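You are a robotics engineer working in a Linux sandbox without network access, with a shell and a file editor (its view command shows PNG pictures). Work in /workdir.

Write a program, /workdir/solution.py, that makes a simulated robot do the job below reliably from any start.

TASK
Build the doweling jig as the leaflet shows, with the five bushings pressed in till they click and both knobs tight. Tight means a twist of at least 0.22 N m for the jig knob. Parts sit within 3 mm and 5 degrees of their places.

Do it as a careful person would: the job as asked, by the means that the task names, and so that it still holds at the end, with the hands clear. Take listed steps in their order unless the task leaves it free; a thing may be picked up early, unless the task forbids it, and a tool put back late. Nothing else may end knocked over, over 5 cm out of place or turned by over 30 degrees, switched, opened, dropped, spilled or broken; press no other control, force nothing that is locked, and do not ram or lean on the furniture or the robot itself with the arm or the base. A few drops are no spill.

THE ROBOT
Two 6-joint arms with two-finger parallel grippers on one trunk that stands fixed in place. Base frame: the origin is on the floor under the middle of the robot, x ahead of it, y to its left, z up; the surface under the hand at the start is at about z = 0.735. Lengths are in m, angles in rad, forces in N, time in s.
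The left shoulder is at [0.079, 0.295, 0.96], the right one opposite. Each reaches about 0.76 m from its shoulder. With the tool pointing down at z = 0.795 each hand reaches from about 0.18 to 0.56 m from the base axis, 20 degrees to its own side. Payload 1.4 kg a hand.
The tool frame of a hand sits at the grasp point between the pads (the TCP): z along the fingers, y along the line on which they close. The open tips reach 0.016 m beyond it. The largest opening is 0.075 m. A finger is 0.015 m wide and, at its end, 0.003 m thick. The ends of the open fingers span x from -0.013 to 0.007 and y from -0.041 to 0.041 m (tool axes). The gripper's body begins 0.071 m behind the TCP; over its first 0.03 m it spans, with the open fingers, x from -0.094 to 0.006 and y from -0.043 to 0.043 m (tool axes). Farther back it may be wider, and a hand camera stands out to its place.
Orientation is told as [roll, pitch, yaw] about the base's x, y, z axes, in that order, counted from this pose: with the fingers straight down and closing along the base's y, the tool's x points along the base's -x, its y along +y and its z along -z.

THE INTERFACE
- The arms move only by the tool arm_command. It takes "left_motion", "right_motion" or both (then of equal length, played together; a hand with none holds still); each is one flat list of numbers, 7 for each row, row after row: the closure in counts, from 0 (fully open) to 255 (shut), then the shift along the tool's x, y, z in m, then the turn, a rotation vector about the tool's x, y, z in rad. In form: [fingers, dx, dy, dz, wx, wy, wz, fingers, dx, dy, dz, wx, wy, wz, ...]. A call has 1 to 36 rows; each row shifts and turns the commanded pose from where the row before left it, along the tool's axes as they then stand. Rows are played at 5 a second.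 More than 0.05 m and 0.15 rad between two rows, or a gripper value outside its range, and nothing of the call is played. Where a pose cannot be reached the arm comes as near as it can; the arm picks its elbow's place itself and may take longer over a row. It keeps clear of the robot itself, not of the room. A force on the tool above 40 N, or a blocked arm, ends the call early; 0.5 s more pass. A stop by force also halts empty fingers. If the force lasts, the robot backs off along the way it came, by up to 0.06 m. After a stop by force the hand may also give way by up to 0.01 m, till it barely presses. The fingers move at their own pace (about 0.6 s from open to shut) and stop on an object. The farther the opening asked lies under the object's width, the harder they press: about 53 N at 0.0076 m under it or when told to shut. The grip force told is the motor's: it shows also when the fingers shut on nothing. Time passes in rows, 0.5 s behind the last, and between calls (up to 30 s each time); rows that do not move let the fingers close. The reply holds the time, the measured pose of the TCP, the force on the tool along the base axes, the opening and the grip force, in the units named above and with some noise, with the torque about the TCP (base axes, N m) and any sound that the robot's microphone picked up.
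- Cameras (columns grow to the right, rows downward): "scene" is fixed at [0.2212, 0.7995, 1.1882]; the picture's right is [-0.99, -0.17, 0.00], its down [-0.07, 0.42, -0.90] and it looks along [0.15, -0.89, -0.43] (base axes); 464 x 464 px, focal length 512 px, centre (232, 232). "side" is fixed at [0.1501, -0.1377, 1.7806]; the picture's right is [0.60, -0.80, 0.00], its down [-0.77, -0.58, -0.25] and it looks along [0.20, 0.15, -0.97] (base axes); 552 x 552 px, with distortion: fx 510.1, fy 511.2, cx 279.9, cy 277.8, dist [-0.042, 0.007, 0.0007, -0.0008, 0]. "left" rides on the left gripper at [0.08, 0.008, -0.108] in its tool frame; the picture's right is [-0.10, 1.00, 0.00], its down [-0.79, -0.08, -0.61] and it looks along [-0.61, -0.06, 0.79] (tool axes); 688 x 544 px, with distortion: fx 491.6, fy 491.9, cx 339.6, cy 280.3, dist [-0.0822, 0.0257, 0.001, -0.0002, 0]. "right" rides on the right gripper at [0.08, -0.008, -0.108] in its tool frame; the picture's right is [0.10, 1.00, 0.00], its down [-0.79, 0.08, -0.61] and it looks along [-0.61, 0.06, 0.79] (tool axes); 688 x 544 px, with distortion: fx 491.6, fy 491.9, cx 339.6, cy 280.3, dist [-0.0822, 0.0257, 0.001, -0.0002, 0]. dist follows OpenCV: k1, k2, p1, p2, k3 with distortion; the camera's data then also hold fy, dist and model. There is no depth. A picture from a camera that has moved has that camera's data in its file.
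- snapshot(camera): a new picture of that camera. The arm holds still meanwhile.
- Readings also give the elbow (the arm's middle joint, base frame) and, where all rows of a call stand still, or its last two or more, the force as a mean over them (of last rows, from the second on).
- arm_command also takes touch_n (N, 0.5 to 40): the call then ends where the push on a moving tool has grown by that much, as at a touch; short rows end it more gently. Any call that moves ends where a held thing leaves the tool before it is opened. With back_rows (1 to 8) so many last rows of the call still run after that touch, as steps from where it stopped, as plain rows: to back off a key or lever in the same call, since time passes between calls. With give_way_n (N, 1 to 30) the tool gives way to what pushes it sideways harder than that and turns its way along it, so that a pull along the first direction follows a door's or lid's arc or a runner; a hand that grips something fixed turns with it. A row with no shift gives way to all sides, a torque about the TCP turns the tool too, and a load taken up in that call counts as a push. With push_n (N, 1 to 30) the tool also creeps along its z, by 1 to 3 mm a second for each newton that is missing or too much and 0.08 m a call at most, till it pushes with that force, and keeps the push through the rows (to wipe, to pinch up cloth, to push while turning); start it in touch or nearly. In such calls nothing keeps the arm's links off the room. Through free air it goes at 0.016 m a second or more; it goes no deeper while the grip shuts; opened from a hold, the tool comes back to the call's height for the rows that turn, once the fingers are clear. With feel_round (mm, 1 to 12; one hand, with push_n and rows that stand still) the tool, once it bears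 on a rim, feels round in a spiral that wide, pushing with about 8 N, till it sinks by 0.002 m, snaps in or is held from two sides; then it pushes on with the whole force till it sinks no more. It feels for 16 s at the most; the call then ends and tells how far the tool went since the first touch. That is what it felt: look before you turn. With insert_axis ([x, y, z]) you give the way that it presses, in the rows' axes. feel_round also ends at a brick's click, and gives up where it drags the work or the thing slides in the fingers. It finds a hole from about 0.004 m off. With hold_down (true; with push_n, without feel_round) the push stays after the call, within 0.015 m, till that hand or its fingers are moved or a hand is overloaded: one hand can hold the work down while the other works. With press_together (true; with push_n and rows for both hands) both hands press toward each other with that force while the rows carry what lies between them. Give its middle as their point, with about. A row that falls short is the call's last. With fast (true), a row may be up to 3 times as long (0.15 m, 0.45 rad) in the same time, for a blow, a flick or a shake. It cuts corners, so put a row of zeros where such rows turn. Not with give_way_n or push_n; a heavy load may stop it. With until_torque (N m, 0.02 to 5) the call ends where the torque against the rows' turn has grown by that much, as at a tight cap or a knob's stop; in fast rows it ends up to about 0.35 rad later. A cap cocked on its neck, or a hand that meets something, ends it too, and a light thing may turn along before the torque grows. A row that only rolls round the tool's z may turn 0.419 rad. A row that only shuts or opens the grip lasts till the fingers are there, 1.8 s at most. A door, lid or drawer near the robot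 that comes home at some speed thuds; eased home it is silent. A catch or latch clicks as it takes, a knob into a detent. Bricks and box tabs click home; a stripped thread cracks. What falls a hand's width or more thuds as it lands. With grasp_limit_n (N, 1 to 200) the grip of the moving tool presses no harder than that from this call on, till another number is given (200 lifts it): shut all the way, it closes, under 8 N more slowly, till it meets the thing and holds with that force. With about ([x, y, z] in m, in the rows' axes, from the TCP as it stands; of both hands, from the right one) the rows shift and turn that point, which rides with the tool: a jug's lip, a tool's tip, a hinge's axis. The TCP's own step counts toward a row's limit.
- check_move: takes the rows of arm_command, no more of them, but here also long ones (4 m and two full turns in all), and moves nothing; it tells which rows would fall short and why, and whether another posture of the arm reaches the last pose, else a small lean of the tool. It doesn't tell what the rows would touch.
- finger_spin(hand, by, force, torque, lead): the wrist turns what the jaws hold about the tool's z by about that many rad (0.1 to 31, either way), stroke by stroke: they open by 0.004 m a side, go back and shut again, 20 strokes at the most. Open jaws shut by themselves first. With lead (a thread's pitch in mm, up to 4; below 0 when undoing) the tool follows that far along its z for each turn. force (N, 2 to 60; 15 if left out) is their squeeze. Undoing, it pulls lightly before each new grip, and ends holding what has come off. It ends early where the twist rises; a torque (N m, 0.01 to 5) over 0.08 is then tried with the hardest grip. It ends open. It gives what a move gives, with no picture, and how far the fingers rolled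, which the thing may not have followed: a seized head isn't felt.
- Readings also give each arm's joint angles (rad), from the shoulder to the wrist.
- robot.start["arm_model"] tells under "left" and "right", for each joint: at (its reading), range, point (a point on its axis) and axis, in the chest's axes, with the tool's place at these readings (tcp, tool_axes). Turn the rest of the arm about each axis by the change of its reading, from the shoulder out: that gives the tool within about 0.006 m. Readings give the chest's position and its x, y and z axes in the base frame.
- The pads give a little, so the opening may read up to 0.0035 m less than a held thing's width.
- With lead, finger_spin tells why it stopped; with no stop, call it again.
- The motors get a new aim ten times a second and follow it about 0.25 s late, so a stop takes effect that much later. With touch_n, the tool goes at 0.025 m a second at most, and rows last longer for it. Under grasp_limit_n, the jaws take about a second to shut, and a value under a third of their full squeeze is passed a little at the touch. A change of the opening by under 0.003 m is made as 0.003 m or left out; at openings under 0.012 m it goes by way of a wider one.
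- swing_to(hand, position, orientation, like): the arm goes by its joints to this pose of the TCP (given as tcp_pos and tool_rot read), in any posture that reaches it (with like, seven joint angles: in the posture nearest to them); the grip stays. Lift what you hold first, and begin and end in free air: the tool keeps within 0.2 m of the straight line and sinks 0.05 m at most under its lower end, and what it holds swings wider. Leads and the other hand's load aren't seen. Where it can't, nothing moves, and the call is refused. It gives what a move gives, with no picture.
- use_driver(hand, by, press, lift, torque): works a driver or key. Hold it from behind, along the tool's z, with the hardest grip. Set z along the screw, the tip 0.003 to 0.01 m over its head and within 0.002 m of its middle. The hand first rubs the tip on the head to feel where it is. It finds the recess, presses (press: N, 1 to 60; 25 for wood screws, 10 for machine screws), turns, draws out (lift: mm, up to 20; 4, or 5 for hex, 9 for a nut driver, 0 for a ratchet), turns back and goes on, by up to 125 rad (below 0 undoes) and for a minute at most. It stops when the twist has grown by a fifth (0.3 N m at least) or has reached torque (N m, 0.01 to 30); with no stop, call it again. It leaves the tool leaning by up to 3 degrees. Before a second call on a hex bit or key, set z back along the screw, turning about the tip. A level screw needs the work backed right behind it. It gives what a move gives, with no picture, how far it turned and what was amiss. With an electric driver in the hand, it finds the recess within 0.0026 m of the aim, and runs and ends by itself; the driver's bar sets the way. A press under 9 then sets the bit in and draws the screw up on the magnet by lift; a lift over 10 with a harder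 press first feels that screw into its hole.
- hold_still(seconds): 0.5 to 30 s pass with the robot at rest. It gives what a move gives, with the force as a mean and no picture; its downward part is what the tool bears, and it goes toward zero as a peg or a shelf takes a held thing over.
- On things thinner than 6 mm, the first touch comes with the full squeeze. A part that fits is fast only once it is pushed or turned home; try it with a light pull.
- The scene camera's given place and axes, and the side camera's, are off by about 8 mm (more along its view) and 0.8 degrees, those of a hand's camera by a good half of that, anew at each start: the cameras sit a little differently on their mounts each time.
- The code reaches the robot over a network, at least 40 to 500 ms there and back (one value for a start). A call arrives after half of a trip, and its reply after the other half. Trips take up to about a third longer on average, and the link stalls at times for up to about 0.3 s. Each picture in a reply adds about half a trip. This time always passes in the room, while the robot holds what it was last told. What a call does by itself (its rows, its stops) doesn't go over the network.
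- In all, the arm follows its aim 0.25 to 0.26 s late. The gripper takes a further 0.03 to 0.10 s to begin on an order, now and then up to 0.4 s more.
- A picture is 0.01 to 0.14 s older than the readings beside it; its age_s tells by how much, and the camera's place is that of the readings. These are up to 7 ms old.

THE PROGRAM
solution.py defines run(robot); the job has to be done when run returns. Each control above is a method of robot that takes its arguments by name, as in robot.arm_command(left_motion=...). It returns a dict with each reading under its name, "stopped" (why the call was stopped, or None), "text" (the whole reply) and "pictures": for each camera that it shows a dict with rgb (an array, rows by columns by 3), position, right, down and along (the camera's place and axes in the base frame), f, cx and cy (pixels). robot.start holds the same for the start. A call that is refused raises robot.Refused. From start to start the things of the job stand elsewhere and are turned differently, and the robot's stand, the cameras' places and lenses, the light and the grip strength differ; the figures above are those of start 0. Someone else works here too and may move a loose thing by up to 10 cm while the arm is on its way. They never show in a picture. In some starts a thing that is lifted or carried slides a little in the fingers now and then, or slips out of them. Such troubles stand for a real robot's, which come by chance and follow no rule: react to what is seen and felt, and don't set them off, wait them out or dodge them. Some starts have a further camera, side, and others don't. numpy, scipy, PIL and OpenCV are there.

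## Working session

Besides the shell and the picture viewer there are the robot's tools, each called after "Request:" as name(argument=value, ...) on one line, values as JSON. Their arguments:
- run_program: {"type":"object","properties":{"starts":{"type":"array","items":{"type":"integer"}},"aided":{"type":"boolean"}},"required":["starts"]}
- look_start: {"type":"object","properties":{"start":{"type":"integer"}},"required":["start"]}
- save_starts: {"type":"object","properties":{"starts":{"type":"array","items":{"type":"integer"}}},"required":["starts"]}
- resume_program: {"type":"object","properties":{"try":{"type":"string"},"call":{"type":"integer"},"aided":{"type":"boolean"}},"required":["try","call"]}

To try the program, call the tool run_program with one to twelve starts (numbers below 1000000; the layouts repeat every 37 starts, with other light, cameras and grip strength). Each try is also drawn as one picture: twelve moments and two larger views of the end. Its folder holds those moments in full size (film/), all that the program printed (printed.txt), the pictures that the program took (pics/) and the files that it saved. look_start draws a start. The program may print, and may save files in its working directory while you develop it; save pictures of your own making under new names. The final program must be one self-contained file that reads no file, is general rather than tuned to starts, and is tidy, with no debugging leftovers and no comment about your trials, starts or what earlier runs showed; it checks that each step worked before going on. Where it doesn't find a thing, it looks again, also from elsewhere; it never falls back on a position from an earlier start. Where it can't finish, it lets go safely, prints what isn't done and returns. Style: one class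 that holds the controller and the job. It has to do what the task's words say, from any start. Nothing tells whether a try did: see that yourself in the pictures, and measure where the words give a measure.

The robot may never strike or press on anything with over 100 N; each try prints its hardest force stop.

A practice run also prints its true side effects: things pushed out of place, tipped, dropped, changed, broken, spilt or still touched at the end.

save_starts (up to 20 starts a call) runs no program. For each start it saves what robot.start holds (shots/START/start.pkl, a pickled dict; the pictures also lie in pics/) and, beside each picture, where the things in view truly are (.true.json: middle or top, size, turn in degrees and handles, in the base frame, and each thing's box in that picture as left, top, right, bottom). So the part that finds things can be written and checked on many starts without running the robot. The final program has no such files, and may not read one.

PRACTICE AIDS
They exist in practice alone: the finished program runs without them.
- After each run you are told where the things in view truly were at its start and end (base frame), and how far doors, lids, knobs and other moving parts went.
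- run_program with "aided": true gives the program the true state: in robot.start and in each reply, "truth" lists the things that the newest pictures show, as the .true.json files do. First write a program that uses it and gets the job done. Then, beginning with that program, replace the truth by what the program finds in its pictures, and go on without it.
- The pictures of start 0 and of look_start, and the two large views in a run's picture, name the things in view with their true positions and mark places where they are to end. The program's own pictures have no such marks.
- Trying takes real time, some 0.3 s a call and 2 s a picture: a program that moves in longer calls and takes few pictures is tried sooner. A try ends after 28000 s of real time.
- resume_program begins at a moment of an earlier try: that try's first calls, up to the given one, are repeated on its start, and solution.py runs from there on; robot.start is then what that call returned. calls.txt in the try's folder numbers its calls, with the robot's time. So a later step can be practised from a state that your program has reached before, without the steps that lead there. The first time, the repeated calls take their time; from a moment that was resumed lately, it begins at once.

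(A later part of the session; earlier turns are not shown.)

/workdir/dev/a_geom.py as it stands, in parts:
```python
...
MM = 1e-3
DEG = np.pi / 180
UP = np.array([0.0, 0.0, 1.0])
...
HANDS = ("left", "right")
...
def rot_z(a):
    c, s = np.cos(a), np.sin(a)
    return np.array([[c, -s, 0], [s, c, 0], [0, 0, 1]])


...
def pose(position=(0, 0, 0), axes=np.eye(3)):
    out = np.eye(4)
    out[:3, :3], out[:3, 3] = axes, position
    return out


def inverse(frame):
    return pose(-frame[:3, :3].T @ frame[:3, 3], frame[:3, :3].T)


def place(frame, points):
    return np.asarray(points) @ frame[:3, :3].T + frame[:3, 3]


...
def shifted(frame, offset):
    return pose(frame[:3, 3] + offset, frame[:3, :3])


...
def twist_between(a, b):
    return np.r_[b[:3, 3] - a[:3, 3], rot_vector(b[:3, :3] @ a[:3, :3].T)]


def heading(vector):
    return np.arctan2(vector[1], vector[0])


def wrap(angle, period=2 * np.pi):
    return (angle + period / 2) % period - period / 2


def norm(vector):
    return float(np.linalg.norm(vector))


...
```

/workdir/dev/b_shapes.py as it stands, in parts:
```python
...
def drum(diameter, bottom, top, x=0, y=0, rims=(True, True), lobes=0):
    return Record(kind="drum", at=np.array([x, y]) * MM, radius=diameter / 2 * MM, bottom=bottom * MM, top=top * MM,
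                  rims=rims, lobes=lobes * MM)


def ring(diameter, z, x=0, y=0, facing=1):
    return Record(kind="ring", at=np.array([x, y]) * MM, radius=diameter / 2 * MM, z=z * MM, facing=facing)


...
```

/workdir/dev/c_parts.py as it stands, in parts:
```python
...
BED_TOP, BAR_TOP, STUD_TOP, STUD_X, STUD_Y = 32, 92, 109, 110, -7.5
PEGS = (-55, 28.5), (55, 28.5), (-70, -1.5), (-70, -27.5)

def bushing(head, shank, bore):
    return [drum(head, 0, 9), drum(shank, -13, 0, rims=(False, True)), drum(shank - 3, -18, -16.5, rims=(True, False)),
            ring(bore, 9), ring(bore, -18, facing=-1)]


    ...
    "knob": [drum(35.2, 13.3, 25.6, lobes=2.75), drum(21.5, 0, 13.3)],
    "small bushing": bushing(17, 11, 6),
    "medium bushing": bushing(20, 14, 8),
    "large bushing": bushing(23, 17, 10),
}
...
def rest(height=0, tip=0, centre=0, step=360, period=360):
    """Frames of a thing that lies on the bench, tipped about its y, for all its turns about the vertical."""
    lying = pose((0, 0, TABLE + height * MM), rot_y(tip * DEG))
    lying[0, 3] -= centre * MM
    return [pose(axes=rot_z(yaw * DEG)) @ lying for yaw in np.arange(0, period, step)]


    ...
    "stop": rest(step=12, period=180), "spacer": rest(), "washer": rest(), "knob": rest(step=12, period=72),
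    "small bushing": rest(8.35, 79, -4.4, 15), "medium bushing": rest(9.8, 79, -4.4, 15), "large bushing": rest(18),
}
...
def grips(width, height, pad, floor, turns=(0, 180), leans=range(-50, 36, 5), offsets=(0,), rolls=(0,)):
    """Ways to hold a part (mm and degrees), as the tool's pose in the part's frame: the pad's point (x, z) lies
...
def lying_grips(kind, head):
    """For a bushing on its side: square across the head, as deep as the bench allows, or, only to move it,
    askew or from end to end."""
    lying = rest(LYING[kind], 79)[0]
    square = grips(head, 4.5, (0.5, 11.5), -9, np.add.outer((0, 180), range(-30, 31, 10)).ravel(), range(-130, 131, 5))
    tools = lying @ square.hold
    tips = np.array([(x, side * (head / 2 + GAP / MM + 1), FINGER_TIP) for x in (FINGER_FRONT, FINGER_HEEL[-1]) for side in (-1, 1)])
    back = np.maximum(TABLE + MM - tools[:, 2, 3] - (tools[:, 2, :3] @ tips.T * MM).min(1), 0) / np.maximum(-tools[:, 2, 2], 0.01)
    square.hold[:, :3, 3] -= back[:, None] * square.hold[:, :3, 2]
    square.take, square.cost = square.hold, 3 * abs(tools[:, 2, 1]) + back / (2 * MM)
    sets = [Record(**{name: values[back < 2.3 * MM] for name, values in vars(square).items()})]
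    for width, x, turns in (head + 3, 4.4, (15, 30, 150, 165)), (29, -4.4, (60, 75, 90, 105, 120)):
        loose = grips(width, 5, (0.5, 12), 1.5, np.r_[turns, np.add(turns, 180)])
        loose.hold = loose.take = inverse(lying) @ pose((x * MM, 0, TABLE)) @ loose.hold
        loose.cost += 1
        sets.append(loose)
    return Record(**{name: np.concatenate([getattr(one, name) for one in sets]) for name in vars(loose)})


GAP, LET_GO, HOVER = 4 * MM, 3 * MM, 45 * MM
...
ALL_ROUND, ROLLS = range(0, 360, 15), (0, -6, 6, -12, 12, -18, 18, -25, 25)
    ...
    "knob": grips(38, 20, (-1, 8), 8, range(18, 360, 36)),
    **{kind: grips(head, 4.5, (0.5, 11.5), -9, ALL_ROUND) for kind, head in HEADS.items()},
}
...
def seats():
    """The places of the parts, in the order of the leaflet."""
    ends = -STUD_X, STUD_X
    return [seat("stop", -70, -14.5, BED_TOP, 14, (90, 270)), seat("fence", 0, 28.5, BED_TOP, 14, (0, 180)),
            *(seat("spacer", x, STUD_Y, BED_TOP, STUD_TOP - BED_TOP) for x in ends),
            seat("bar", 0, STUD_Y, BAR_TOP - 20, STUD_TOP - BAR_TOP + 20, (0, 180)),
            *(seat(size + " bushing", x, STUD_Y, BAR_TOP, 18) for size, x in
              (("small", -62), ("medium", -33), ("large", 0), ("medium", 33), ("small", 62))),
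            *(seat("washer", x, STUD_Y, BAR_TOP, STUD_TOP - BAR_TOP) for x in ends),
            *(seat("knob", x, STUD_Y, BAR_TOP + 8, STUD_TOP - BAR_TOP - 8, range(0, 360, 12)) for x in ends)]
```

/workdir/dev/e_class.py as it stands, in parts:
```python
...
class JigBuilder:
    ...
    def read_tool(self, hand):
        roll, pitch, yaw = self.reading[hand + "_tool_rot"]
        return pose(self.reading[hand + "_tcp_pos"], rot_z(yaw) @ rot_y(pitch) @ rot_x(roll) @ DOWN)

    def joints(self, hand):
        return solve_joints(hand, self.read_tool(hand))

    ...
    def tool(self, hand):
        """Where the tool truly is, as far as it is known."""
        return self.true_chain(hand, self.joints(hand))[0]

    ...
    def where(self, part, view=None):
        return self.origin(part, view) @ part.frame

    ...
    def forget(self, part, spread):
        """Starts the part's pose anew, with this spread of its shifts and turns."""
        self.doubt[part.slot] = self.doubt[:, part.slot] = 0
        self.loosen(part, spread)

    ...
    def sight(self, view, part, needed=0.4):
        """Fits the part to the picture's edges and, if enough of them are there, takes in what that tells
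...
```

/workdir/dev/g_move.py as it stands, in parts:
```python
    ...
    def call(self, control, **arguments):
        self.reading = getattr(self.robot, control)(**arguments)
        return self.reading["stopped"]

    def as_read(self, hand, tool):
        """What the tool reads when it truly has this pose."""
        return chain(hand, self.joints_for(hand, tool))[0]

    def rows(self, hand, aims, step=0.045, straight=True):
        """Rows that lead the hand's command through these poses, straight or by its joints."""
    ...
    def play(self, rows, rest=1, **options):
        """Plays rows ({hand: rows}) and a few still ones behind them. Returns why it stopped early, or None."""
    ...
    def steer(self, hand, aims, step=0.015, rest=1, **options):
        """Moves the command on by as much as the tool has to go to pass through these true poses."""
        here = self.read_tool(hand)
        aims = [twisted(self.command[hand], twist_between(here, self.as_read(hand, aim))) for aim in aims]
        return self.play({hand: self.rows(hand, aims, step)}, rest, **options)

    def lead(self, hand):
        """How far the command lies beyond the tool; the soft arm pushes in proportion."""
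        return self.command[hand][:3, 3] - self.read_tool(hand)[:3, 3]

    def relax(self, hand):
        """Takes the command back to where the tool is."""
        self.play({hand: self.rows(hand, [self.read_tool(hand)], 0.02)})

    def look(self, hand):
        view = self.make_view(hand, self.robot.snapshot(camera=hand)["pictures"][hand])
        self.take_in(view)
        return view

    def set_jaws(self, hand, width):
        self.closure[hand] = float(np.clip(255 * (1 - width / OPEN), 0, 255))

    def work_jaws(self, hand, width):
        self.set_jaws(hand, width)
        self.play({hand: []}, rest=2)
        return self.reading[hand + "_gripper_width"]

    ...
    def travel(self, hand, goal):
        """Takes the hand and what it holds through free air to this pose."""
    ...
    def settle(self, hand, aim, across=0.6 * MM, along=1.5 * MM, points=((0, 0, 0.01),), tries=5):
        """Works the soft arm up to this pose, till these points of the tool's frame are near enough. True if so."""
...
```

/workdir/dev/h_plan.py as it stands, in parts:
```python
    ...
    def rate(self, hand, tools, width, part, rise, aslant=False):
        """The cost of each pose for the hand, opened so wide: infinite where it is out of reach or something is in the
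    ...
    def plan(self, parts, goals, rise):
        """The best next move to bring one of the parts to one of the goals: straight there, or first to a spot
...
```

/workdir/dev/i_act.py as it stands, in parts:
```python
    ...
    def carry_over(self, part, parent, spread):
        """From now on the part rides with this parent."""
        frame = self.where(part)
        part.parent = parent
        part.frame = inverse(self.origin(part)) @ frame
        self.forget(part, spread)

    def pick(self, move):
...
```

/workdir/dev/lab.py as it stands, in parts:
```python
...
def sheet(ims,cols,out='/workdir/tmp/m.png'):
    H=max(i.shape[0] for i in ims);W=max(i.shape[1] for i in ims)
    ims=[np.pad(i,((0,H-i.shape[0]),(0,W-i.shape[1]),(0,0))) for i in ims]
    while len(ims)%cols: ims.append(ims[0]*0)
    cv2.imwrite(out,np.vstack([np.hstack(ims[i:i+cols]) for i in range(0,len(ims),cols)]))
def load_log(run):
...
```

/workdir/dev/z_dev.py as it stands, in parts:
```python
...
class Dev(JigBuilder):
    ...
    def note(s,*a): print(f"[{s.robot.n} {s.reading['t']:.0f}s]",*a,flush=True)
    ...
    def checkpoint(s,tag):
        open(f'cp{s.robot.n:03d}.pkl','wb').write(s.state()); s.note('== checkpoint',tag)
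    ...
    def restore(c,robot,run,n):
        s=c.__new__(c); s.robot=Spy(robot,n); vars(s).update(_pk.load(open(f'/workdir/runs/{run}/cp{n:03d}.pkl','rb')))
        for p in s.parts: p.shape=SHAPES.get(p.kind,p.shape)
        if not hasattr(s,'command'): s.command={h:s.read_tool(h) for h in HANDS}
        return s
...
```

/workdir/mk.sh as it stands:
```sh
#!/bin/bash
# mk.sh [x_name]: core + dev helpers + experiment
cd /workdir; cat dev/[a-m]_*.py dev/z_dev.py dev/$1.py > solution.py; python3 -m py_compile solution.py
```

View /workdir/tmp/m.png

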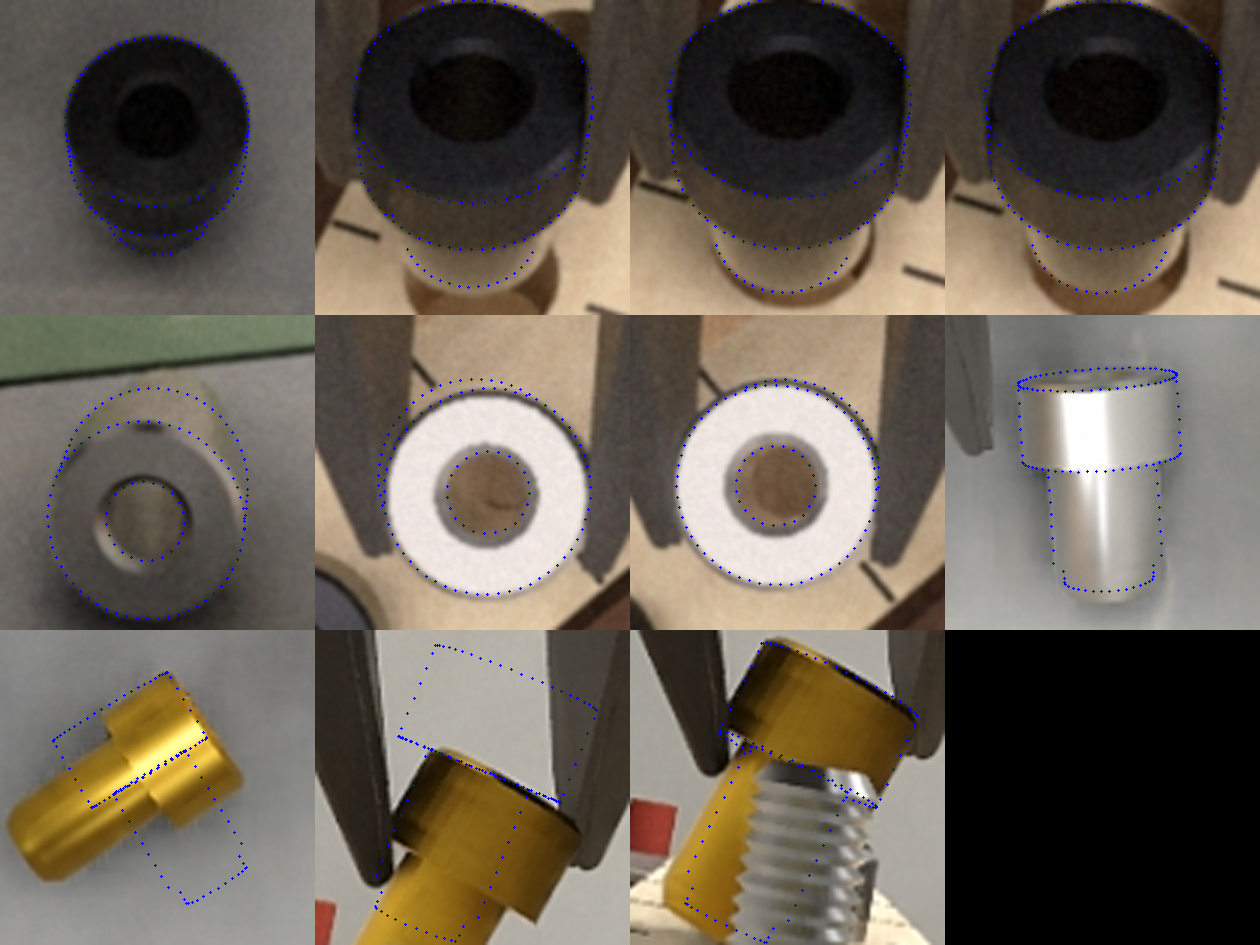

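```bash
cd /workdir && python3 - <<'E'
s=open('dev/c_parts.py').read()
s=s.replace('''    return [drum(head, 0, 9), drum(shank, -13, 0, rims=(False, True)), drum(shank - 3, -18, -16.5, rims=(True, False)),
            ring(bore, 9), ring(bore, -18, facing=-1)]''','''    return [drum(head, 0, HEAD - 0.4), drum(shank, 1.5 - SHANK, 0, rims=(False, True)),
            drum(shank - 1.6, -SHANK, 0.5 - SHANK, rims=(True, False)), ring(bore, HEAD - 0.5), ring(bore, -SHANK, facing=-1)]''')
s=s.replace("PEGS = (-55","HEAD, SHANK = 10, 16\nPEGS = (-55")
s=s.replace("bushing(17, 11, 6)","bushing(16.9, 10.8, 6.2)").replace("bushing(20, 14, 8)","bushing(19.9, 13.8, 8.2)").replace("bushing(23, 17, 10)","bushing(22.9, 16.8, 10.2)")
s=s.replace('rest(8.35, 79, -4.4, 15), "medium bushing": rest(9.8, 79, -4.4, 15), "large bushing": rest(18)','rest(8.35, 79, -3, 15), "medium bushing": rest(9.8, 79, -3, 15), "large bushing": rest(SHANK)')
s=s.replace("square = grips(head, 4.5,","square = grips(head, 5,").replace("for width, x, turns in (head + 3, 4.4, (15, 30, 150, 165)), (29, -4.4,","for width, x, turns in (head + 3, 5, (15, 30, 150, 165)), (28, -3,")
s=s.replace("grips(head, 4.5, (0.5, 11.5), -9, ALL_ROUND)","grips(head, 5, (0.5, 10), -9, ALL_ROUND)")
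s=s.replace("STUD_Y, BAR_TOP, 18) for size","STUD_Y, BAR_TOP, SHANK) for size")
open('dev/c_parts.py','w').write(s)
E
cat > dev/x_try.py <<'E'
def insert(J,move,S,end=0.0015,release=True):
    part,hand=move.part,move.hand; bar=J.seats[4].part
    def aim(h): return shifted(J.bed.frame@S.frames[move.goal],h*UP)@inverse(part.frame)
    tip=np.zeros(3)
    def miss(): return place(inverse(J.bed.frame)@J.where(part),tip)-place(S.frames[move.goal],tip)
    def off():
        e=twist_between(S.frames[move.goal],inverse(J.bed.frame)@J.where(part)); return miss()/MM,e[3:]/DEG,J.reading[hand+'_force'],'lead',J.lead(hand)/MM
    J.travel(hand,aim(S.entry+0.022)); J.settle(hand,aim(S.entry+0.010),3*MM,4*MM)
    v=J.look(hand); J.sight(v,J.bed); J.sight(v,bar); J.sight(v,part,0.3)
    ok=J.settle(hand,aim(S.entry+0.002),0.6*MM,1.5*MM,place(part.frame,[tip])); J.note('  settled',ok,*off())
    H=[]
    for k in range(20):
        m=miss(); H.append(m[2])
        if m[2]<end or (len(H)>5 and H[-6]-H[-1]<0.001): break
        step=np.clip(0.010+J.lead(hand)[2],-0.002,0.003 if m[2]>S.entry-0.005 else 0.006)
        J.steer(hand,[aim(m[2]-step)]); J.note(f'  down {step/MM:.1f}',*off())
    S.part=part
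    if not release: return
    J.relax(hand)
    J.carry_over(part,J.bed,np.r_[0.5,0.5,1,0,0,0]*MM); part.frame=S.frames[move.goal].copy()
    J.work_jaws(hand,move.width+2*LET_GO)
    J.steer(hand,[shifted(J.tool(hand),UP*0.03)])
    v=J.look(hand); J.sight(v,J.bed); J.sight(v,part,0.3); J.note('  placed',*off())
def run(robot):
    J=Dev.restore(robot,'010_start14',155); bar=J.seats[4].part
    bar.frame=J.seats[4].frames[int(bar.frame[0,0]<0)].copy(); J.forget(bar,np.r_[0.4*MM,0.4*MM,0.1*MM,0.05*DEG,0.02*DEG,0.2*DEG])
    for S in J.seats[10:]:
        J.checkpoint(S.kind); goals=J.bed.frame@S.frames; knob=S.kind=='knob'
        move=J.plan([p for p in J.parts if p.kind==S.kind and p.parent is None],goals,S.entry+0.012); hand=move.hand
        J.note('plan',S.kind,move.hand,round(move.cost,1),'stage',move.stage is not None,'lean',np.arccos(-move.hold[2,2])/DEG)
        J.pick(move); J.note('  width',J.reading[move.hand+'_gripper_width'],J.reading[move.hand+'_grasp_force'])
        insert(J,move,S,release=not knob)
        if knob:
            J.checkpoint('knob on stud'); z=J.tool(hand)[2,3]
            for k in range(3):
                J.call('finger_spin',hand=hand,by=12.,force=15,torque=0.3,lead=1.25); J.note('spin',(J.tool(hand)[2,3]-z)/MM,J.joints(hand)/DEG,J.reading[hand+'_gripper_width'],J.reading[hand+'_torque'])
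                J.look(hand)
                if 'no stop' not in J.reading['text'] and k>0: break
            J.command[hand]=J.read_tool(hand); J.set_jaws(hand,0.05); J.steer(hand,[shifted(J.tool(hand),UP*0.04)]); break
    J.checkpoint('end')
E
./mk.sh x_try
```

```text
(no output)
```

Request:
resume_program(try="010_start14", call=155)

```text
start 14: the program ran to its end; ended at 383 s after 90 calls; force stops 0; side effects: none; picture: runs/014_start14/film.png
truly, at the start (base frame, m): jig bed middle [0.432, -0.14, 0.79], turned -97.0 degrees; jig fence middle [0.541, -0.19, 0.751], turned -101.0 degrees; jig stop middle [0.515, -0.325, 0.749], turned 111.0 degrees; guide bar middle [0.312, -0.127, 0.745], turned -98.0 degrees; turned spacer middle [0.293, 0.1, 0.755], turned -123.0 degrees; thick jig washer middle [0.254, -0.371, 0.739], turned -139.0 degrees; turned spacer middle [0.243, -0.005, 0.755], turned -150.0 degrees; thick jig washer middle [0.279, -0.307, 0.739], turned 39.0 degrees; small drill bushing middle [0.307, 0.035, 0.743], turned 173.0 degrees; medium drill bushing middle [0.611, 0.075, 0.744], turned -76.0 degrees; large drill bushing middle [0.359, 0.065, 0.748], turned -27.0 degrees; medium drill bushing middle [0.322, 0.199, 0.744], turned 60.0 degrees; small drill bushing middle [0.536, 0.174, 0.743], turned -151.0 degrees; jig knob middle [0.238, -0.211, 0.748], turned 2.0 degrees; jig knob middle [0.342, -0.401, 0.748], turned -25.0 degrees; bushing holder middle [0.511, 0.089, 0.748], turned -88.0 degrees
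truly, at the end (base frame, m): jig bed middle [0.432, -0.14, 0.79], turned -97.0 degrees; jig fence middle [0.46, -0.143, 0.783], turned -97.0 degrees; jig stop middle [0.425, -0.069, 0.781], turned 83.0 degrees; guide bar middle [0.424, -0.139, 0.817], turned -97.0 degrees; turned spacer middle [0.437, -0.03, 0.787], turned -105.0 degrees; thick jig washer middle [0.437, -0.03, 0.831], turned -98.0 degrees; turned spacer middle [0.411, -0.248, 0.787], turned -106.0 degrees; thick jig washer middle [0.412, -0.248, 0.831], turned -97.0 degrees; small drill bushing middle [0.307, 0.035, 0.743], turned 173.0 degrees; medium drill bushing middle [0.611, 0.075, 0.744], turned -76.0 degrees; large drill bushing middle [0.359, 0.065, 0.748], turned -27.0 degrees; medium drill bushing middle [0.322, 0.199, 0.744], turned 60.0 degrees; small drill bushing middle [0.536, 0.174, 0.743], turned -151.0 degrees; jig knob middle [0.437, -0.03, 0.855], turned -86.0 degrees; jig knob middle [0.342, -0.401, 0.748], turned -25.0 degrees; bushing holder middle [0.511, 0.089, 0.748], turned -88.0 degrees
down 3.0 [-0.07 -0.93 14.51] [0.13 0.04 0.14] [1.3, -0.6, -0.5] lead [-0.84 -1.06 -5.12]
[207 254s]   down 3.0 [-0.37 -0.04 12.13] [0.25 0.15 0.15] [0.1, -0.2, 0.9] lead [-0.82 -1.21 -5.67]
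[208 255s]   down 3.0 [ 0.22 -0.94  7.93] [-0.42  0.16 -0.02] [-1.8, -0.2, 0.6] lead [ 0.11 -0.84 -4.4 ]
[209 256s]   down 5.6 [-0.29  0.61  3.91] [-0.21  0.04 -0.  ] [-0.2, -0.2, -0.1] lead [-0.57 -0.84 -5.94]
[210 257s]   down 4.1 [-1.26  0.2   0.14] [-0.05  0.15  0.01] [0.0, -1.4, 2.3] lead [-0.94 -1.84 -6.16]
[214 260s]   sight bed 0.92 in tool [ 1.47 -1.05 -0.12] [ 0.08  0.03 -0.21]
[214 260s]   sight washer 0.67 in tool [-0.72  0.71  0.1 ] [0.01 0.02 0.01]
[214 260s]   placed [ 0.67  0.7  -0.02] [0. 0. 0.] [-0.7, 1.1, -1.0] lead [ 1.36 -0.12 -0.03]
[214 260s] == checkpoint knob
[214 260s] plan knob right 0.0 stage False lean 0.0
[216 266s]   sight knob 0.84 in tool [-1.31  2.93  0.19] [0.04 0.29 0.12]
[225 276s]   width 0.0389 50.5
[228 281s]   sight bed 0.92 in tool [0.66 1.05 0.29] [-0.14  0.06 -0.02]
[228 281s]   sight bar 0.79 in tool [ 0.09 -0.    0.07] [ 0.01 -0.07 -0.03]
[228 281s]   sight knob 0.89 in tool [0.02 0.06 0.18] [-0.07 -0.56 -0.13]
[233 286s]   settled False [-0.84 -1.81 10.69] [-0.31 -0.07  0.26] [3.7, 2.5, 0.0] lead [ 2.4  -2.16 -0.32]
[234 287s]   down 3.0 [0.24 1.26 9.33] [ 0.04  0.32 -0.23] [0.8, 1.3, 0.5] lead [ 1.08 -1.5  -1.87]
[235 288s]   down 3.0 [0.68 0.78 7.91] [ 0.03  0.12 -0.18] [2.9, 1.8, 2.8] lead [ 0.26 -0.52 -3.37]
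[236 289s]   down 3.0 [-0.04  0.09  7.7 ] [ 0.02  0.12 -0.07] [-0.7, -0.1, 1.1] lead [ 0.04 -0.33 -6.1 ]
[237 290s]   down 3.0 [-0.58 -0.05  7.72] [ 0.07  0.27 -0.01] [1.0, 0.2, 2.3] lead [-0.07 -0.63 -9.03]
[238 291s]   down 1.0 [-0.49  0.06  7.52] [ 0.07  0.27 -0.01] [0.9, 0.0, 3.5] lead [-0.29 -0.86 -9.72]
[239 292s]   down 0.3 [-0.72 -0.16  7.6 ] [ 0.12  0.17 -0.01] [-0.3, -0.9, 1.4] lead [ -0.31  -1.4  -10.02]
[240 293s]   down -0.0 [-0.62 -0.14  7.6 ] [0.12 0.17 0.05] [0.0, -0.3, 2.4] lead [-0.33 -1.84 -9.94]
[240 293s] == checkpoint knob on stud
[241 321s]   ! finger_spin the arm has no room for the strokes ['fingers rolled: 0.052', 'strokes: 3', 'stopped: the arm has no room for the strokes']
[241 321s] spin 1.6415034759400537 [  31.92   41.93  -18.3   -23.53   -2.79 -117.67] 0.0379 [0.09, 0.14, 0.05]
[243 381s]   ! finger_spin None ['fingers rolled: 0.052', 'strokes: 3']
[243 381s] spin 1.0775333259283038 [  31.53   43.18  -20.29  -22.24   -2.22 -113.36] 0.075 [0.0, 0.02, 0.01]
[245 383s] == checkpoint end
```

```bash
cd /workdir && python3 - <<'E'
s=open('dev/x_try.py').read()
s=s[:s.index("def run(")]+'''
STEP=6*DEG
def best_arc(J,part):
    """hand, tools along the longest clockwise arc"""
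    seat=J.where(part); best=None
    turns=np.array([pose(seat[:3,3],rot_z(-a)) for a in np.arange(60)*STEP])
    G=grips(38,20,(-1,8),8,(0,),range(-40,31,10))
    for hand in HANDS:
        cost=J.rate(hand,turns[None]@G.hold[:,None],0.05,part,0.01)
        for hold,row in zip(G.hold,cost):
            for a in range(60):
                run=np.r_[row,row][a:a+31]; n=int(np.isfinite(np.cumsum(run)).sum())
                for m in range(4,n+1):
                    v=(m-1)/(1+0.5*run[:m].mean()+0.15*run[:m].max())
                    if best is None or v>best[0]: best=v,hand,hold,np.arange(a,a+m)*STEP
    return best
def run(robot):
    J=Dev.restore(robot,'014_start14',214); S=J.seats[12]
    goals=J.bed.frame@S.frames
    move=J.plan([p for p in J.parts if p.kind==S.kind and p.parent is None],goals,S.entry+0.012); hand=move.hand; part=move.part
    J.pick(move)
    _,h2,hold,arc=best_arc(J,Record(kind='knob',parent=None,frame=goals[0])); J.note('arc',h2,np.arccos(-hold[2,2])/DEG,arc[[0,-1]]/DEG)
    move.goal=int(np.argmin([abs(wrap(heading((g@move.hold)[:3,1])-heading((rot_z(-arc[3])@hold[:3,1])))) for g in goals]))
    insert(J,move,S,release=False); J.checkpoint('on stud')
    axis=goals[0][:3,3]; z0=J.where(part)[2,3]; J.note('z0',(z0-axis[2])/MM)
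    def tq(): return J.reading[hand+'_torque'][2]
    T=J.tool(hand); J.steer(hand,[pose(axis,rot_z(-a))@pose(-axis)@T for a in np.arange(1,16)*STEP],0.04); J.note('first',(J.where(part)[2,3]-axis[2])/MM,tq(),J.reading[hand+'_force'])
    J.relax(hand); J.carry_over(part,J.bed,np.zeros(6)); height=J.where(part)[2,3]-axis[2]; total=0
    J.work_jaws(hand,0.05)
    for k in range(40):
        tools=[pose(axis+height*UP,rot_z(-a))@hold for a in arc]
        now=int(np.argmin([norm(twist_between(t,J.tool(hand))[3:]) for t in tools]))
        J.steer(hand,tools[now::-1],0.04); J.set_jaws(hand,0); J.play({hand:[]},rest=2,grasp_limit_n=15)
        T0=J.tool(hand); w=J.reading[hand+'_gripper_width']; t0=tq()
        stop=J.steer(hand,[shifted(t,-UP*1.25*MM*(a-arc[0])/2/np.pi) for t,a in zip(tools,arc)],0.04,rest=2,until_torque=0.2)
        T1=J.tool(hand); went=-wrap(heading(T1[:3,1])-heading(T0[:3,1])+2.5)+2.5; total+=went
        J.note(f'stroke {k} went {went/DEG:.0f} total {total/2/np.pi:.2f} h {height/MM:.1f} dz {(T1-T0)[2,3]/MM:.1f} w {w/MM:.1f}>{J.reading[hand+"_gripper_width"]/MM:.1f} tq {t0} {tq()}',J.reading[hand+'_force'],J.reading[hand+'_grasp_force'])
        height=max(height-1.25*MM*went/2/np.pi,0)
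        if stop: break
        J.work_jaws(hand,0.05)
        if k%3==0:
            v=J.look(hand); part.frame=inverse(J.bed.frame)@pose(axis+height*UP); J.forget(part,np.r_[0.3,0.3,2,0,0,0]*MM+np.r_[0,0,0,0,0,25]*DEG); J.sight(v,J.bed); J.sight(v,part); J.note('  seen',part.frame[:3,3]/MM,[t for t in J.robot.truth or [] if 'knob' in t['name']][:1])
    J.checkpoint('snug')
    J.play({hand:[]},rest=3,grasp_limit_n=200); T=J.tool(hand); C=J.command[hand]; ax=J.as_read(hand,pose(axis,T[:3,:3]))[:3,3]
    for a in range(1,9):
        J.play({hand:J.rows(hand,[pose(ax,rot_z(-a*DEG))@pose(-ax)@C])},rest=3)
        J.note('tighten',a,twist_between(T,J.tool(hand))[5]/DEG,tq(),J.reading[hand+'_force'])
        if abs(tq())>0.5: break
    J.relax(hand); J.work_jaws(hand,0.05); J.steer(hand,[shifted(J.tool(hand),UP*0.03)]); v=J.look(hand); J.sight(v,J.bed); J.note([t for t in J.robot.truth or [] if 'knob' in t['name']])
'''
open('dev/x_try.py','w').write(s)
E
./mk.sh x_try
```

```text
(no output)
```

Request:
resume_program(try="014_start14", call=214, aided=true)

```text
start 14: the program ran to its end; ended at 540 s after 97 calls; force stops 0; side effects: none; picture: runs/015_start14/film.png
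truly, at the start (base frame, m): jig bed middle [0.432, -0.14, 0.79], turned -97.0 degrees; jig fence middle [0.541, -0.19, 0.751], turned -101.0 degrees; jig stop middle [0.515, -0.325, 0.749], turned 111.0 degrees; guide bar middle [0.312, -0.127, 0.745], turned -98.0 degrees; turned spacer middle [0.293, 0.1, 0.755], turned -123.0 degrees; thick jig washer middle [0.254, -0.371, 0.739], turned -139.0 degrees; turned spacer middle [0.243, -0.005, 0.755], turned -150.0 degrees; thick jig washer middle [0.279, -0.307, 0.739], turned 39.0 degrees; small drill bushing middle [0.307, 0.035, 0.743], turned 173.0 degrees; medium drill bushing middle [0.611, 0.075, 0.744], turned -76.0 degrees; large drill bushing middle [0.359, 0.065, 0.748], turned -27.0 degrees; medium drill bushing middle [0.322, 0.199, 0.744], turned 60.0 degrees; small drill bushing middle [0.536, 0.174, 0.743], turned -151.0 degrees; jig knob middle [0.238, -0.211, 0.748], turned 2.0 degrees; jig knob middle [0.342, -0.401, 0.748], turned -25.0 degrees; bushing holder middle [0.511, 0.089, 0.748], turned -88.0 degrees
truly, at the end (base frame, m): jig bed middle [0.433, -0.139, 0.79], turned -97.0 degrees; jig fence middle [0.461, -0.143, 0.783], turned -97.0 degrees; jig stop middle [0.428, -0.068, 0.781], turned 82.0 degrees; guide bar middle [0.425, -0.139, 0.817], turned -97.0 degrees; turned spacer middle [0.44, -0.03, 0.787], turned -105.0 degrees; thick jig washer middle [0.44, -0.029, 0.831], turned -98.0 degrees; turned spacer middle [0.411, -0.247, 0.787], turned -107.0 degrees; thick jig washer middle [0.419, -0.243, 0.839], turned -78.0 degrees; small drill bushing middle [0.307, 0.035, 0.743], turned 173.0 degrees; medium drill bushing middle [0.611, 0.075, 0.744], turned -76.0 degrees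; large drill bushing middle [0.359, 0.065, 0.748], turned -27.0 degrees; medium drill bushing middle [0.322, 0.199, 0.744], turned 60.0 degrees; small drill bushing middle [0.536, 0.174, 0.743], turned -151.0 degrees; jig knob middle [0.44, -0.029, 0.848], turned 68.0 degrees; jig knob middle [0.342, -0.401, 0.748], turned -25.0 degrees; bushing holder middle [0.511, 0.089, 0.748], turned -88.0 degrees
 [-109.78   -7.36  102.35] [{'name': 'jig knob', 'centre': [0.436, -0.03, 0.851], 'size': [0.04, 0.038, 0.026], 'yaw': -156.0, 'tilt': 0, 'foot_top_z': [0.838, 0.864]}]
[277 437s] stroke 7 went 178 total 3.97 h 2.4 dz -0.9 w 38.7>38.7 tq -0.04 0.08 [-2.5, -0.5, 0.3] 12.8
[281 456s] stroke 8 went 178 total 4.46 h 1.8 dz -0.8 w 39.7>39.5 tq -0.01 0.04 [0.1, 1.5, 0.1] 14.4
[285 474s] stroke 9 went 178 total 4.95 h 1.2 dz -0.6 w 38.1>37.8 tq 0.0 0.05 [-0.7, 1.3, -0.5] 12.6
[287 475s]   sight bed 0.89 in tool [-0.48 -0.03 -0.15] [ 0.01 -0.07 -0.03]
[287 475s]   sight knob 0.86 in tool [-0.42 -0.05  0.05] [ 3.04 -0.16 17.23]
[287 475s]   seen [-109.67   -7.37  100.56] [{'name': 'jig knob', 'centre': [0.436, -0.03, 0.849], 'size': [0.04, 0.038, 0.026], 'yaw': 54.0, 'tilt': 0, 'foot_top_z': [0.836, 0.862]}]
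[290 491s] stroke 10 went 178 total 5.45 h 0.6 dz -0.5 w 39.4>39.4 tq -0.04 0.0 [0.0, 0.6, 0.2] 14.5
[294 508s] stroke 11 went 177 total 5.94 h 0.0 dz -0.3 w 37.9>37.9 tq 0.01 0.08 [-0.7, 0.8, 0.9] 11.2
[298 524s]   ! arm_command stopped in row 23 (right hand): the held thing left the tool; the commanded pose is now the measured one ['stopped in row 23 (right hand): the held thing left the tool; the commanded pose is now the measured one']
[298 524s] stroke 12 went 129 total 6.30 h 0.0 dz 1.4 w 38.2>22.6 tq 0.03 -0.03 [-0.2, -0.2, 1.8] 13.4
[298 524s] == checkpoint snug
[299 526s]   ! arm_command stopped in row 2 (right hand): the held thing left the tool; the commanded pose is now the measured one ['stopped in row 2 (right hand): the held thing left the tool; the commanded pose is now the measured one']
[300 527s] tighten 1 -0.6975356185820246 0.0 [-0.3, 0.6, -0.4]
[301 528s] tighten 2 -1.6480723682905845 0.01 [-1.0, -1.1, -0.4]
[302 530s] tighten 3 -2.7412922468784973 0.05 [-0.6, 0.4, 1.7]
[303 531s] tighten 4 -4.043600465185615 0.03 [-1.3, -0.1, 0.1]
[304 532s] tighten 5 -4.727616246261943 -0.02 [-1.3, 0.0, -0.7]
[305 534s] tighten 6 -5.908617297660399 0.04 [-0.9, -0.3, -0.4]
[306 535s] tighten 7 -6.700906914239092 0.01 [0.0, -0.5, -0.9]
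[307 536s] tighten 8 -7.808619042640553 0.04 [-0.1, -0.1, 0.7]
[311 540s]   sight bed 0.92 in tool [-1.4   0.51 -0.12] [-0.3 -0.2  0.9]
[311 540s] [{'name': 'jig knob', 'centre': [0.44, -0.029, 0.848], 'size': [0.04, 0.038, 0.026], 'yaw': 68.0, 'tilt': 0, 'foot_top_z': [0.835, 0.861]}, {'name': 'jig knob', 'centre': [0.342, -0.401, 0.748], 'size': [0.04, 0.038, 0.026], 'yaw': -25.0, 'tilt': 0, 'foot_top_z': [0.735, 0.761]}]
```

```bash
cd /workdir && cat runs/015_start14/printed.txt | sed 's/  */ /g; s/\[ /[/g' | grep -v "sight\|down" | cut -c1-150 | head -20; tail -3 runs/015_start14/calls.txt | cut -c1-150; ls runs/015_start14/film; python3 - <<'E'
exec(open('/workdir/dev/lab.py').read())
fs=sorted(glob.glob('/workdir/runs/015_start14/v*.jpg'))
sheet([cv2.resize(cv2.imread(f),None,fx=0.6,fy=0.6) for f in (fs[1],fs[-2],fs[-1])],3)
E
```

```text
[223 274s] arc right 10.000000000000012 [234. 414.]
[231 284s] settled False [1.66 0.29 12.1 ] [0.45 -0.37 -0.07] [2.7, 2.3, 0.4] lead [0.99 -1.44 -1.73]
[240 293s] == checkpoint on stud
[240 293s] z0 6.257987148304056
[241 297s] first 6.006043062131039 0.08 [-4.6, -3.9, 1.3]
[246 313s] stroke 0 went 179 total 0.50 h 6.7 dz -0.6 w 39.4>39.2 tq 0.0 0.03 [-0.2, -0.4, -0.8] 13.4
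[248 314s] seen [-109.69 -7.2 106.13] [{'name': 'jig knob', 'centre': [0.436, -0.03, 0.854], 'size': [0.04, 0.038, 0.026], 'yaw': -173.0, 'tilt': 0, '
[251 331s] stroke 1 went 178 total 0.99 h 6.1 dz -0.7 w 39.0>39.0 tq -0.03 0.05 [1.5, 1.1, 0.1] 13.3
[255 348s] stroke 2 went 179 total 1.49 h 5.5 dz -0.6 w 38.7>38.6 tq -0.02 0.02 [-1.3, -0.1, -0.6] 13.1
[259 365s] stroke 3 went 178 total 1.98 h 4.9 dz -0.4 w 38.2>37.9 tq 0.03 0.05 [-0.2, 0.0, -0.3] 12.9
[261 367s] seen [-109.85 -7.35 104.46] [{'name': 'jig knob', 'centre': [0.436, -0.03, 0.853], 'size': [0.04, 0.038, 0.026], 'yaw': 17.0, 'tilt': 0, 'f
[264 384s] stroke 4 went 178 total 2.48 h 4.3 dz -0.3 w 37.9>37.8 tq 0.0 0.04 [0.4, 0.2, 0.2] 14.4
[268 401s] stroke 5 went 178 total 2.98 h 3.7 dz -1.0 w 38.1>38.1 tq 0.0 0.05 [2.0, 1.5, 1.5] 13.6
[272 419s] stroke 6 went 178 total 3.47 h 3.0 dz -0.4 w 38.6>38.6 tq 0.02 0.03 [0.8, 2.0, 0.5] 13.3
[274 420s] seen [-109.78 -7.36 102.35] [{'name': 'jig knob', 'centre': [0.436, -0.03, 0.851], 'size': [0.04, 0.038, 0.026], 'yaw': -156.0, 'tilt': 0, 
[277 437s] stroke 7 went 178 total 3.97 h 2.4 dz -0.9 w 38.7>38.7 tq -0.04 0.08 [-2.5, -0.5, 0.3] 12.8
[281 456s] stroke 8 went 178 total 4.46 h 1.8 dz -0.8 w 39.7>39.5 tq -0.01 0.04 [0.1, 1.5, 0.1] 14.4
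[285 474s] stroke 9 went 178 total 4.95 h 1.2 dz -0.6 w 38.1>37.8 tq 0.0 0.05 [-0.7, 1.3, -0.5] 12.6
[287 475s] seen [-109.67 -7.37 100.56] [{'name': 'jig knob', 'centre': [0.436, -0.03, 0.849], 'size': [0.04, 0.038, 0.026], 'yaw': 54.0, 'tilt': 0, 'f
[290 491s] stroke 10 went 178 total 5.45 h 0.6 dz -0.5 w 39.4>39.4 tq -0.04 0.0 [0.0, 0.6, 0.2] 14.5
309 538.7 s arm_command
310 540.2 s arm_command
311 540.3 s snapshot
00_186s.png
01_210s.png
02_222s.png
03_247s.png
04_278s.png
05_313s.png
06_331s.png
07_367s.png
08_419s.png
09_474s.png
10_499s.png
11_540s.png
```

View /workdir/tmp/m.png

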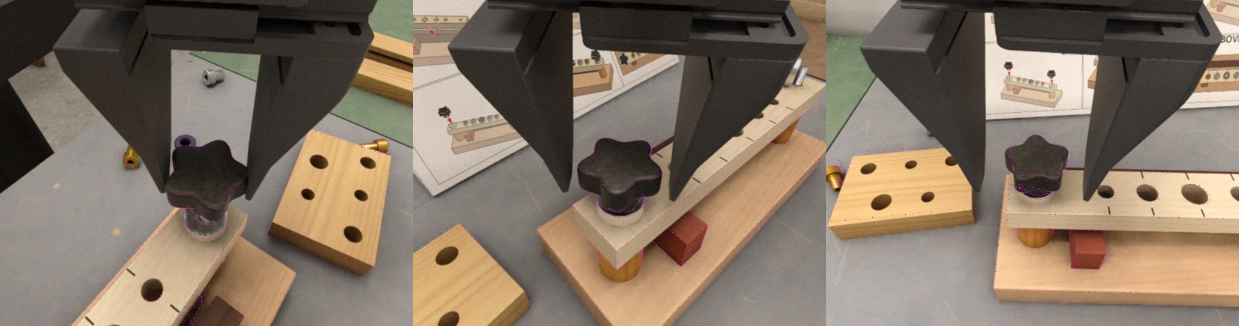

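```bash
cd /workdir && python3 - <<'E'
s=open('dev/x_try.py').read()
s=s[:s.index("def run(")]+'''
def run(robot):
    J=Dev.restore(robot,'015_start14',298); J.robot.n=295; J.reading=robot.start; hand='right'; J.command[hand]=J.read_tool(hand)
    S=J.seats[12]; part=S.part; axis=place(J.bed.frame,S.frames[0][:3,3]); part.frame=S.frames[0].copy()
    _,h2,hold,arc=best_arc(J,part); tools=[pose(axis,rot_z(-a))@hold for a in arc]
    def tq(): return J.reading[hand+'_torque'][2]
    J.set_jaws(hand,0.05); J.steer(hand,tools[::-3],0.12,fast=True) if 0 else J.steer(hand,tools[::-1],0.04)
    J.set_jaws(hand,0); J.play({hand:[]},rest=2,grasp_limit_n=200); T=J.tool(hand)
    J.steer(hand,tools[:14],0.04,rest=2); C=J.command[hand]; ax=J.as_read(hand,pose(axis,J.tool(hand)[:3,:3]))[:3,3]
    for a in range(3,100,3):
        J.play({hand:J.rows(hand,[pose(ax,rot_z(-a*DEG))@pose(-ax)@C])},rest=3)
        J.note('tighten',a,round(-twist_between(T,J.tool(hand))[5]/DEG,1),'lag',round(twist_between(J.command[hand],J.read_tool(hand))[5]/DEG,1),tq(),J.reading[hand+'_force'],J.reading[hand+'_gripper_width'],[t['yaw'] for t in J.robot.truth or [] if 'knob' in t['name']][:0])
        if abs(tq())>0.8: break
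    J.relax(hand); J.work_jaws(hand,0.05); J.steer(hand,[shifted(J.tool(hand),UP*0.03)]); v=J.look(hand); J.sight(v,J.bed); J.note([t for t in J.robot.truth or [] if 'knob' in t['name']][:1])
'''
open('dev/x_try.py','w').write(s)
E
./mk.sh x_try; python3 - <<'E'
exec(open('/workdir/dev/lab.py').read())
ims=[cv2.imread(f'/workdir/runs/015_start14/film/{f}.png') for f in('03_247s','04_278s','05_313s')]; print(ims[0].shape)
h=ims[0].shape[0]; sheet([cv2.resize(i[int(h*.42):int(h*.72),int(h*.42):int(h*.78)],(420,350),interpolation=cv2.INTER_CUBIC) for i in ims],3)
E
```

```text
(400, 640, 3)
```

Request:
resume_program(try="015_start14", call=295, aided=true)

```text
start 14: the program ran to its end; ended at 566 s after 36 calls; force stops 0; side effects: none; picture: runs/016_start14/film.png
truly, at the start (base frame, m): jig bed middle [0.432, -0.14, 0.79], turned -97.0 degrees; jig fence middle [0.541, -0.19, 0.751], turned -101.0 degrees; jig stop middle [0.515, -0.325, 0.749], turned 111.0 degrees; guide bar middle [0.312, -0.127, 0.745], turned -98.0 degrees; turned spacer middle [0.293, 0.1, 0.755], turned -123.0 degrees; thick jig washer middle [0.254, -0.371, 0.739], turned -139.0 degrees; turned spacer middle [0.243, -0.005, 0.755], turned -150.0 degrees; thick jig washer middle [0.279, -0.307, 0.739], turned 39.0 degrees; small drill bushing middle [0.307, 0.035, 0.743], turned 173.0 degrees; medium drill bushing middle [0.611, 0.075, 0.744], turned -76.0 degrees; large drill bushing middle [0.359, 0.065, 0.748], turned -27.0 degrees; medium drill bushing middle [0.322, 0.199, 0.744], turned 60.0 degrees; small drill bushing middle [0.536, 0.174, 0.743], turned -151.0 degrees; jig knob middle [0.238, -0.211, 0.748], turned 2.0 degrees; jig knob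 middle [0.342, -0.401, 0.748], turned -25.0 degrees; bushing holder middle [0.511, 0.089, 0.748], turned -88.0 degrees
truly, at the end (base frame, m): jig bed middle [0.311, 0.014, 0.789], turned 150.0 degrees; jig fence middle [0.297, -0.01, 0.782], turned 150.0 degrees; jig stop middle [0.379, -0.008, 0.781], turned -30.0 degrees; guide bar middle [0.315, 0.022, 0.816], turned 150.0 degrees; turned spacer middle [0.41, -0.034, 0.787], turned 142.0 degrees; thick jig washer middle [0.41, -0.034, 0.831], turned 149.0 degrees; turned spacer middle [0.22, 0.077, 0.785], turned 140.0 degrees; thick jig washer middle [0.219, 0.065, 0.837], turned 179.0 degrees; small drill bushing middle [0.295, 0.108, 0.743], turned 132.0 degrees; medium drill bushing middle [0.611, 0.075, 0.744], turned -76.0 degrees; large drill bushing middle [0.359, 0.065, 0.748], turned -27.0 degrees; medium drill bushing middle [0.322, 0.199, 0.744], turned 60.0 degrees; small drill bushing middle [0.536, 0.174, 0.743], turned -151.0 degrees; jig knob middle [0.41, -0.035, 0.848], turned -65.0 degrees; jig knob middle [0.342, -0.401, 0.748], turned -25.0 degrees; bushing holder middle [0.511, 0.089, 0.748], turned -88.0 degrees
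[299 523s] tighten 3 76.6 lag 2.1 0.47 [-2.8, -4.9, 1.1] 0.0374 []
[300 524s] tighten 6 79.8 lag 1.9 0.39 [-1.8, -5.2, 0.7] 0.0374 []
[301 526s] tighten 9 82.6 lag 2.1 0.4 [0.2, -1.9, 2.5] 0.0374 []
[302 527s] tighten 12 85.3 lag 2.3 0.44 [-0.3, -3.1, 1.6] 0.0374 []
[303 529s] tighten 15 88.7 lag 2.0 0.38 [-1.2, -3.3, -0.2] 0.0374 []
[304 530s] tighten 18 91.7 lag 2.0 0.38 [-3.3, -4.2, 1.0] 0.0374 []
[305 531s] tighten 21 94.9 lag 1.8 0.37 [-3.3, -5.6, 1.9] 0.0374 []
[306 533s] tighten 24 97.9 lag 1.8 0.4 [-5.4, -5.4, 3.5] 0.0374 []
[307 534s] tighten 27 100.7 lag 2.0 0.38 [-4.2, -3.9, 1.5] 0.0374 []
[308 536s] tighten 30 103.3 lag 2.3 0.35 [-4.5, -4.3, 1.6] 0.0374 []
[309 537s] tighten 33 106.2 lag 2.5 0.33 [-3.9, -2.7, 2.7] 0.0374 []
[310 538s] tighten 36 109.3 lag 2.3 0.31 [-5.9, -4.7, 0.9] 0.0374 []
[311 540s] tighten 39 112.5 lag 2.1 0.27 [-6.1, -4.0, -0.4] 0.0374 []
[312 541s] tighten 42 115.6 lag 2.1 0.3 [-5.2, -3.8, 1.5] 0.0374 []
[313 542s] tighten 45 118.6 lag 2.1 0.26 [-3.8, -0.6, 2.6] 0.0374 []
[314 544s] tighten 48 121.0 lag 2.6 0.26 [-6.7, -2.9, 2.0] 0.0374 []
[315 545s] tighten 51 123.7 lag 2.9 0.33 [-3.0, -1.4, 2.5] 0.0374 []
[316 546s] tighten 54 127.0 lag 2.6 0.3 [-5.9, -1.7, 0.6] 0.0374 []
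[317 548s] tighten 57 129.8 lag 2.9 0.33 [-5.4, -1.9, -0.5] 0.0374 []
[318 549s] tighten 60 133.3 lag 2.4 0.23 [-6.0, -2.4, 1.2] 0.0374 []
[319 551s] tighten 63 135.9 lag 2.8 0.25 [-6.1, -3.6, 0.6] 0.0374 []
[320 552s] tighten 66 138.8 lag 2.9 0.31 [-5.6, -1.5, 1.0] 0.0374 []
[321 553s] tighten 69 141.7 lag 3.0 0.33 [-4.3, -2.1, 1.2] 0.0374 []
[322 555s] tighten 72 145.1 lag 2.6 0.25 [-6.1, -1.2, -0.4] 0.0374 []
[323 556s] tighten 75 147.9 lag 2.8 0.3 [-5.9, -1.0, 0.0] 0.0374 []
[324 557s] tighten 78 150.5 lag 3.2 0.28 [-6.6, -0.6, 0.0] 0.0374 []
[325 559s] tighten 81 153.9 lag 2.8 0.24 [-5.9, -1.4, -0.8] 0.0374 []
[326 560s] tighten 84 155.6 lag 4.1 0.42 [-4.0, 0.6, 0.2] 0.0374 []
[327 562s] tighten 87 156.4 lag 6.4 0.84 [-5.5, -0.5, 0.4] 0.0374 []
[331 565s]   sight bed 0.13 in tool [0. 0. 0.] [0. 0. 0.]
[331 565s] [{'name': 'jig knob', 'centre': [0.41, -0.035, 0.848], 'size': [0.04, 0.038, 0.026], 'yaw': -65.0, 'tilt': 1, 'foot_top_z': [0.835, 0.861]}]
```

View /workdir/tmp/m.png

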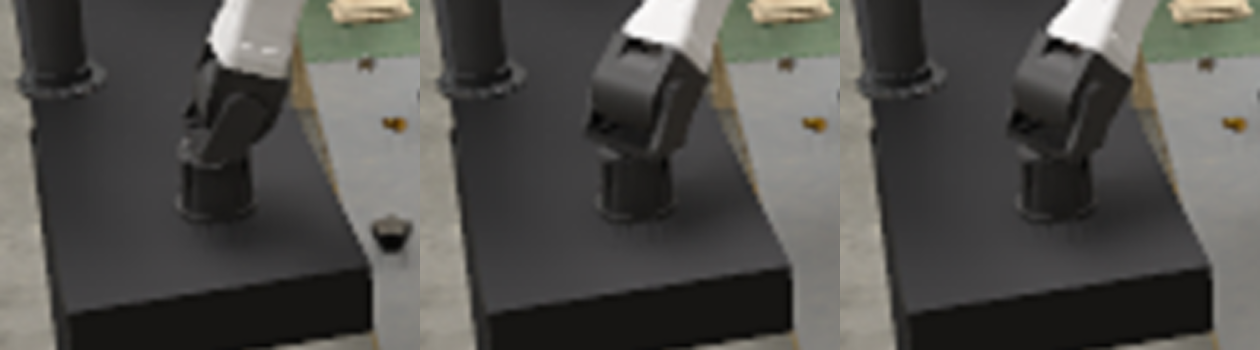

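```bash
cd /workdir
python3 - <<'E'
exec(open('/workdir/dev/lab.py').read())
a=load_log('014_start14'); b=load_log('015_start14')
print([ (e[3]['right_tcp_pos'],e[3]['t']) for e in a if e[0]==214],b[0][3]['right_tcp_pos'],b[0][3]['t'])
print([(t['name'],t['centre'],t['tilt']) for t in b[0][3].get('truth',[]) if 'washer' in t['name']])
for e in b[1:40]:
    w=[(t['centre'],t['tilt']) for t in e[3].get('truth') or [] if 'washer' in t['name']]
    if w or e[0]<218: print(e[0],e[1],e[3].get('right_tcp_pos'),w)
E
```

```text
Traceback (most recent call last):
  File "<stdin>", line 3, in <module>
KeyError: 'right_tcp_pos'
```

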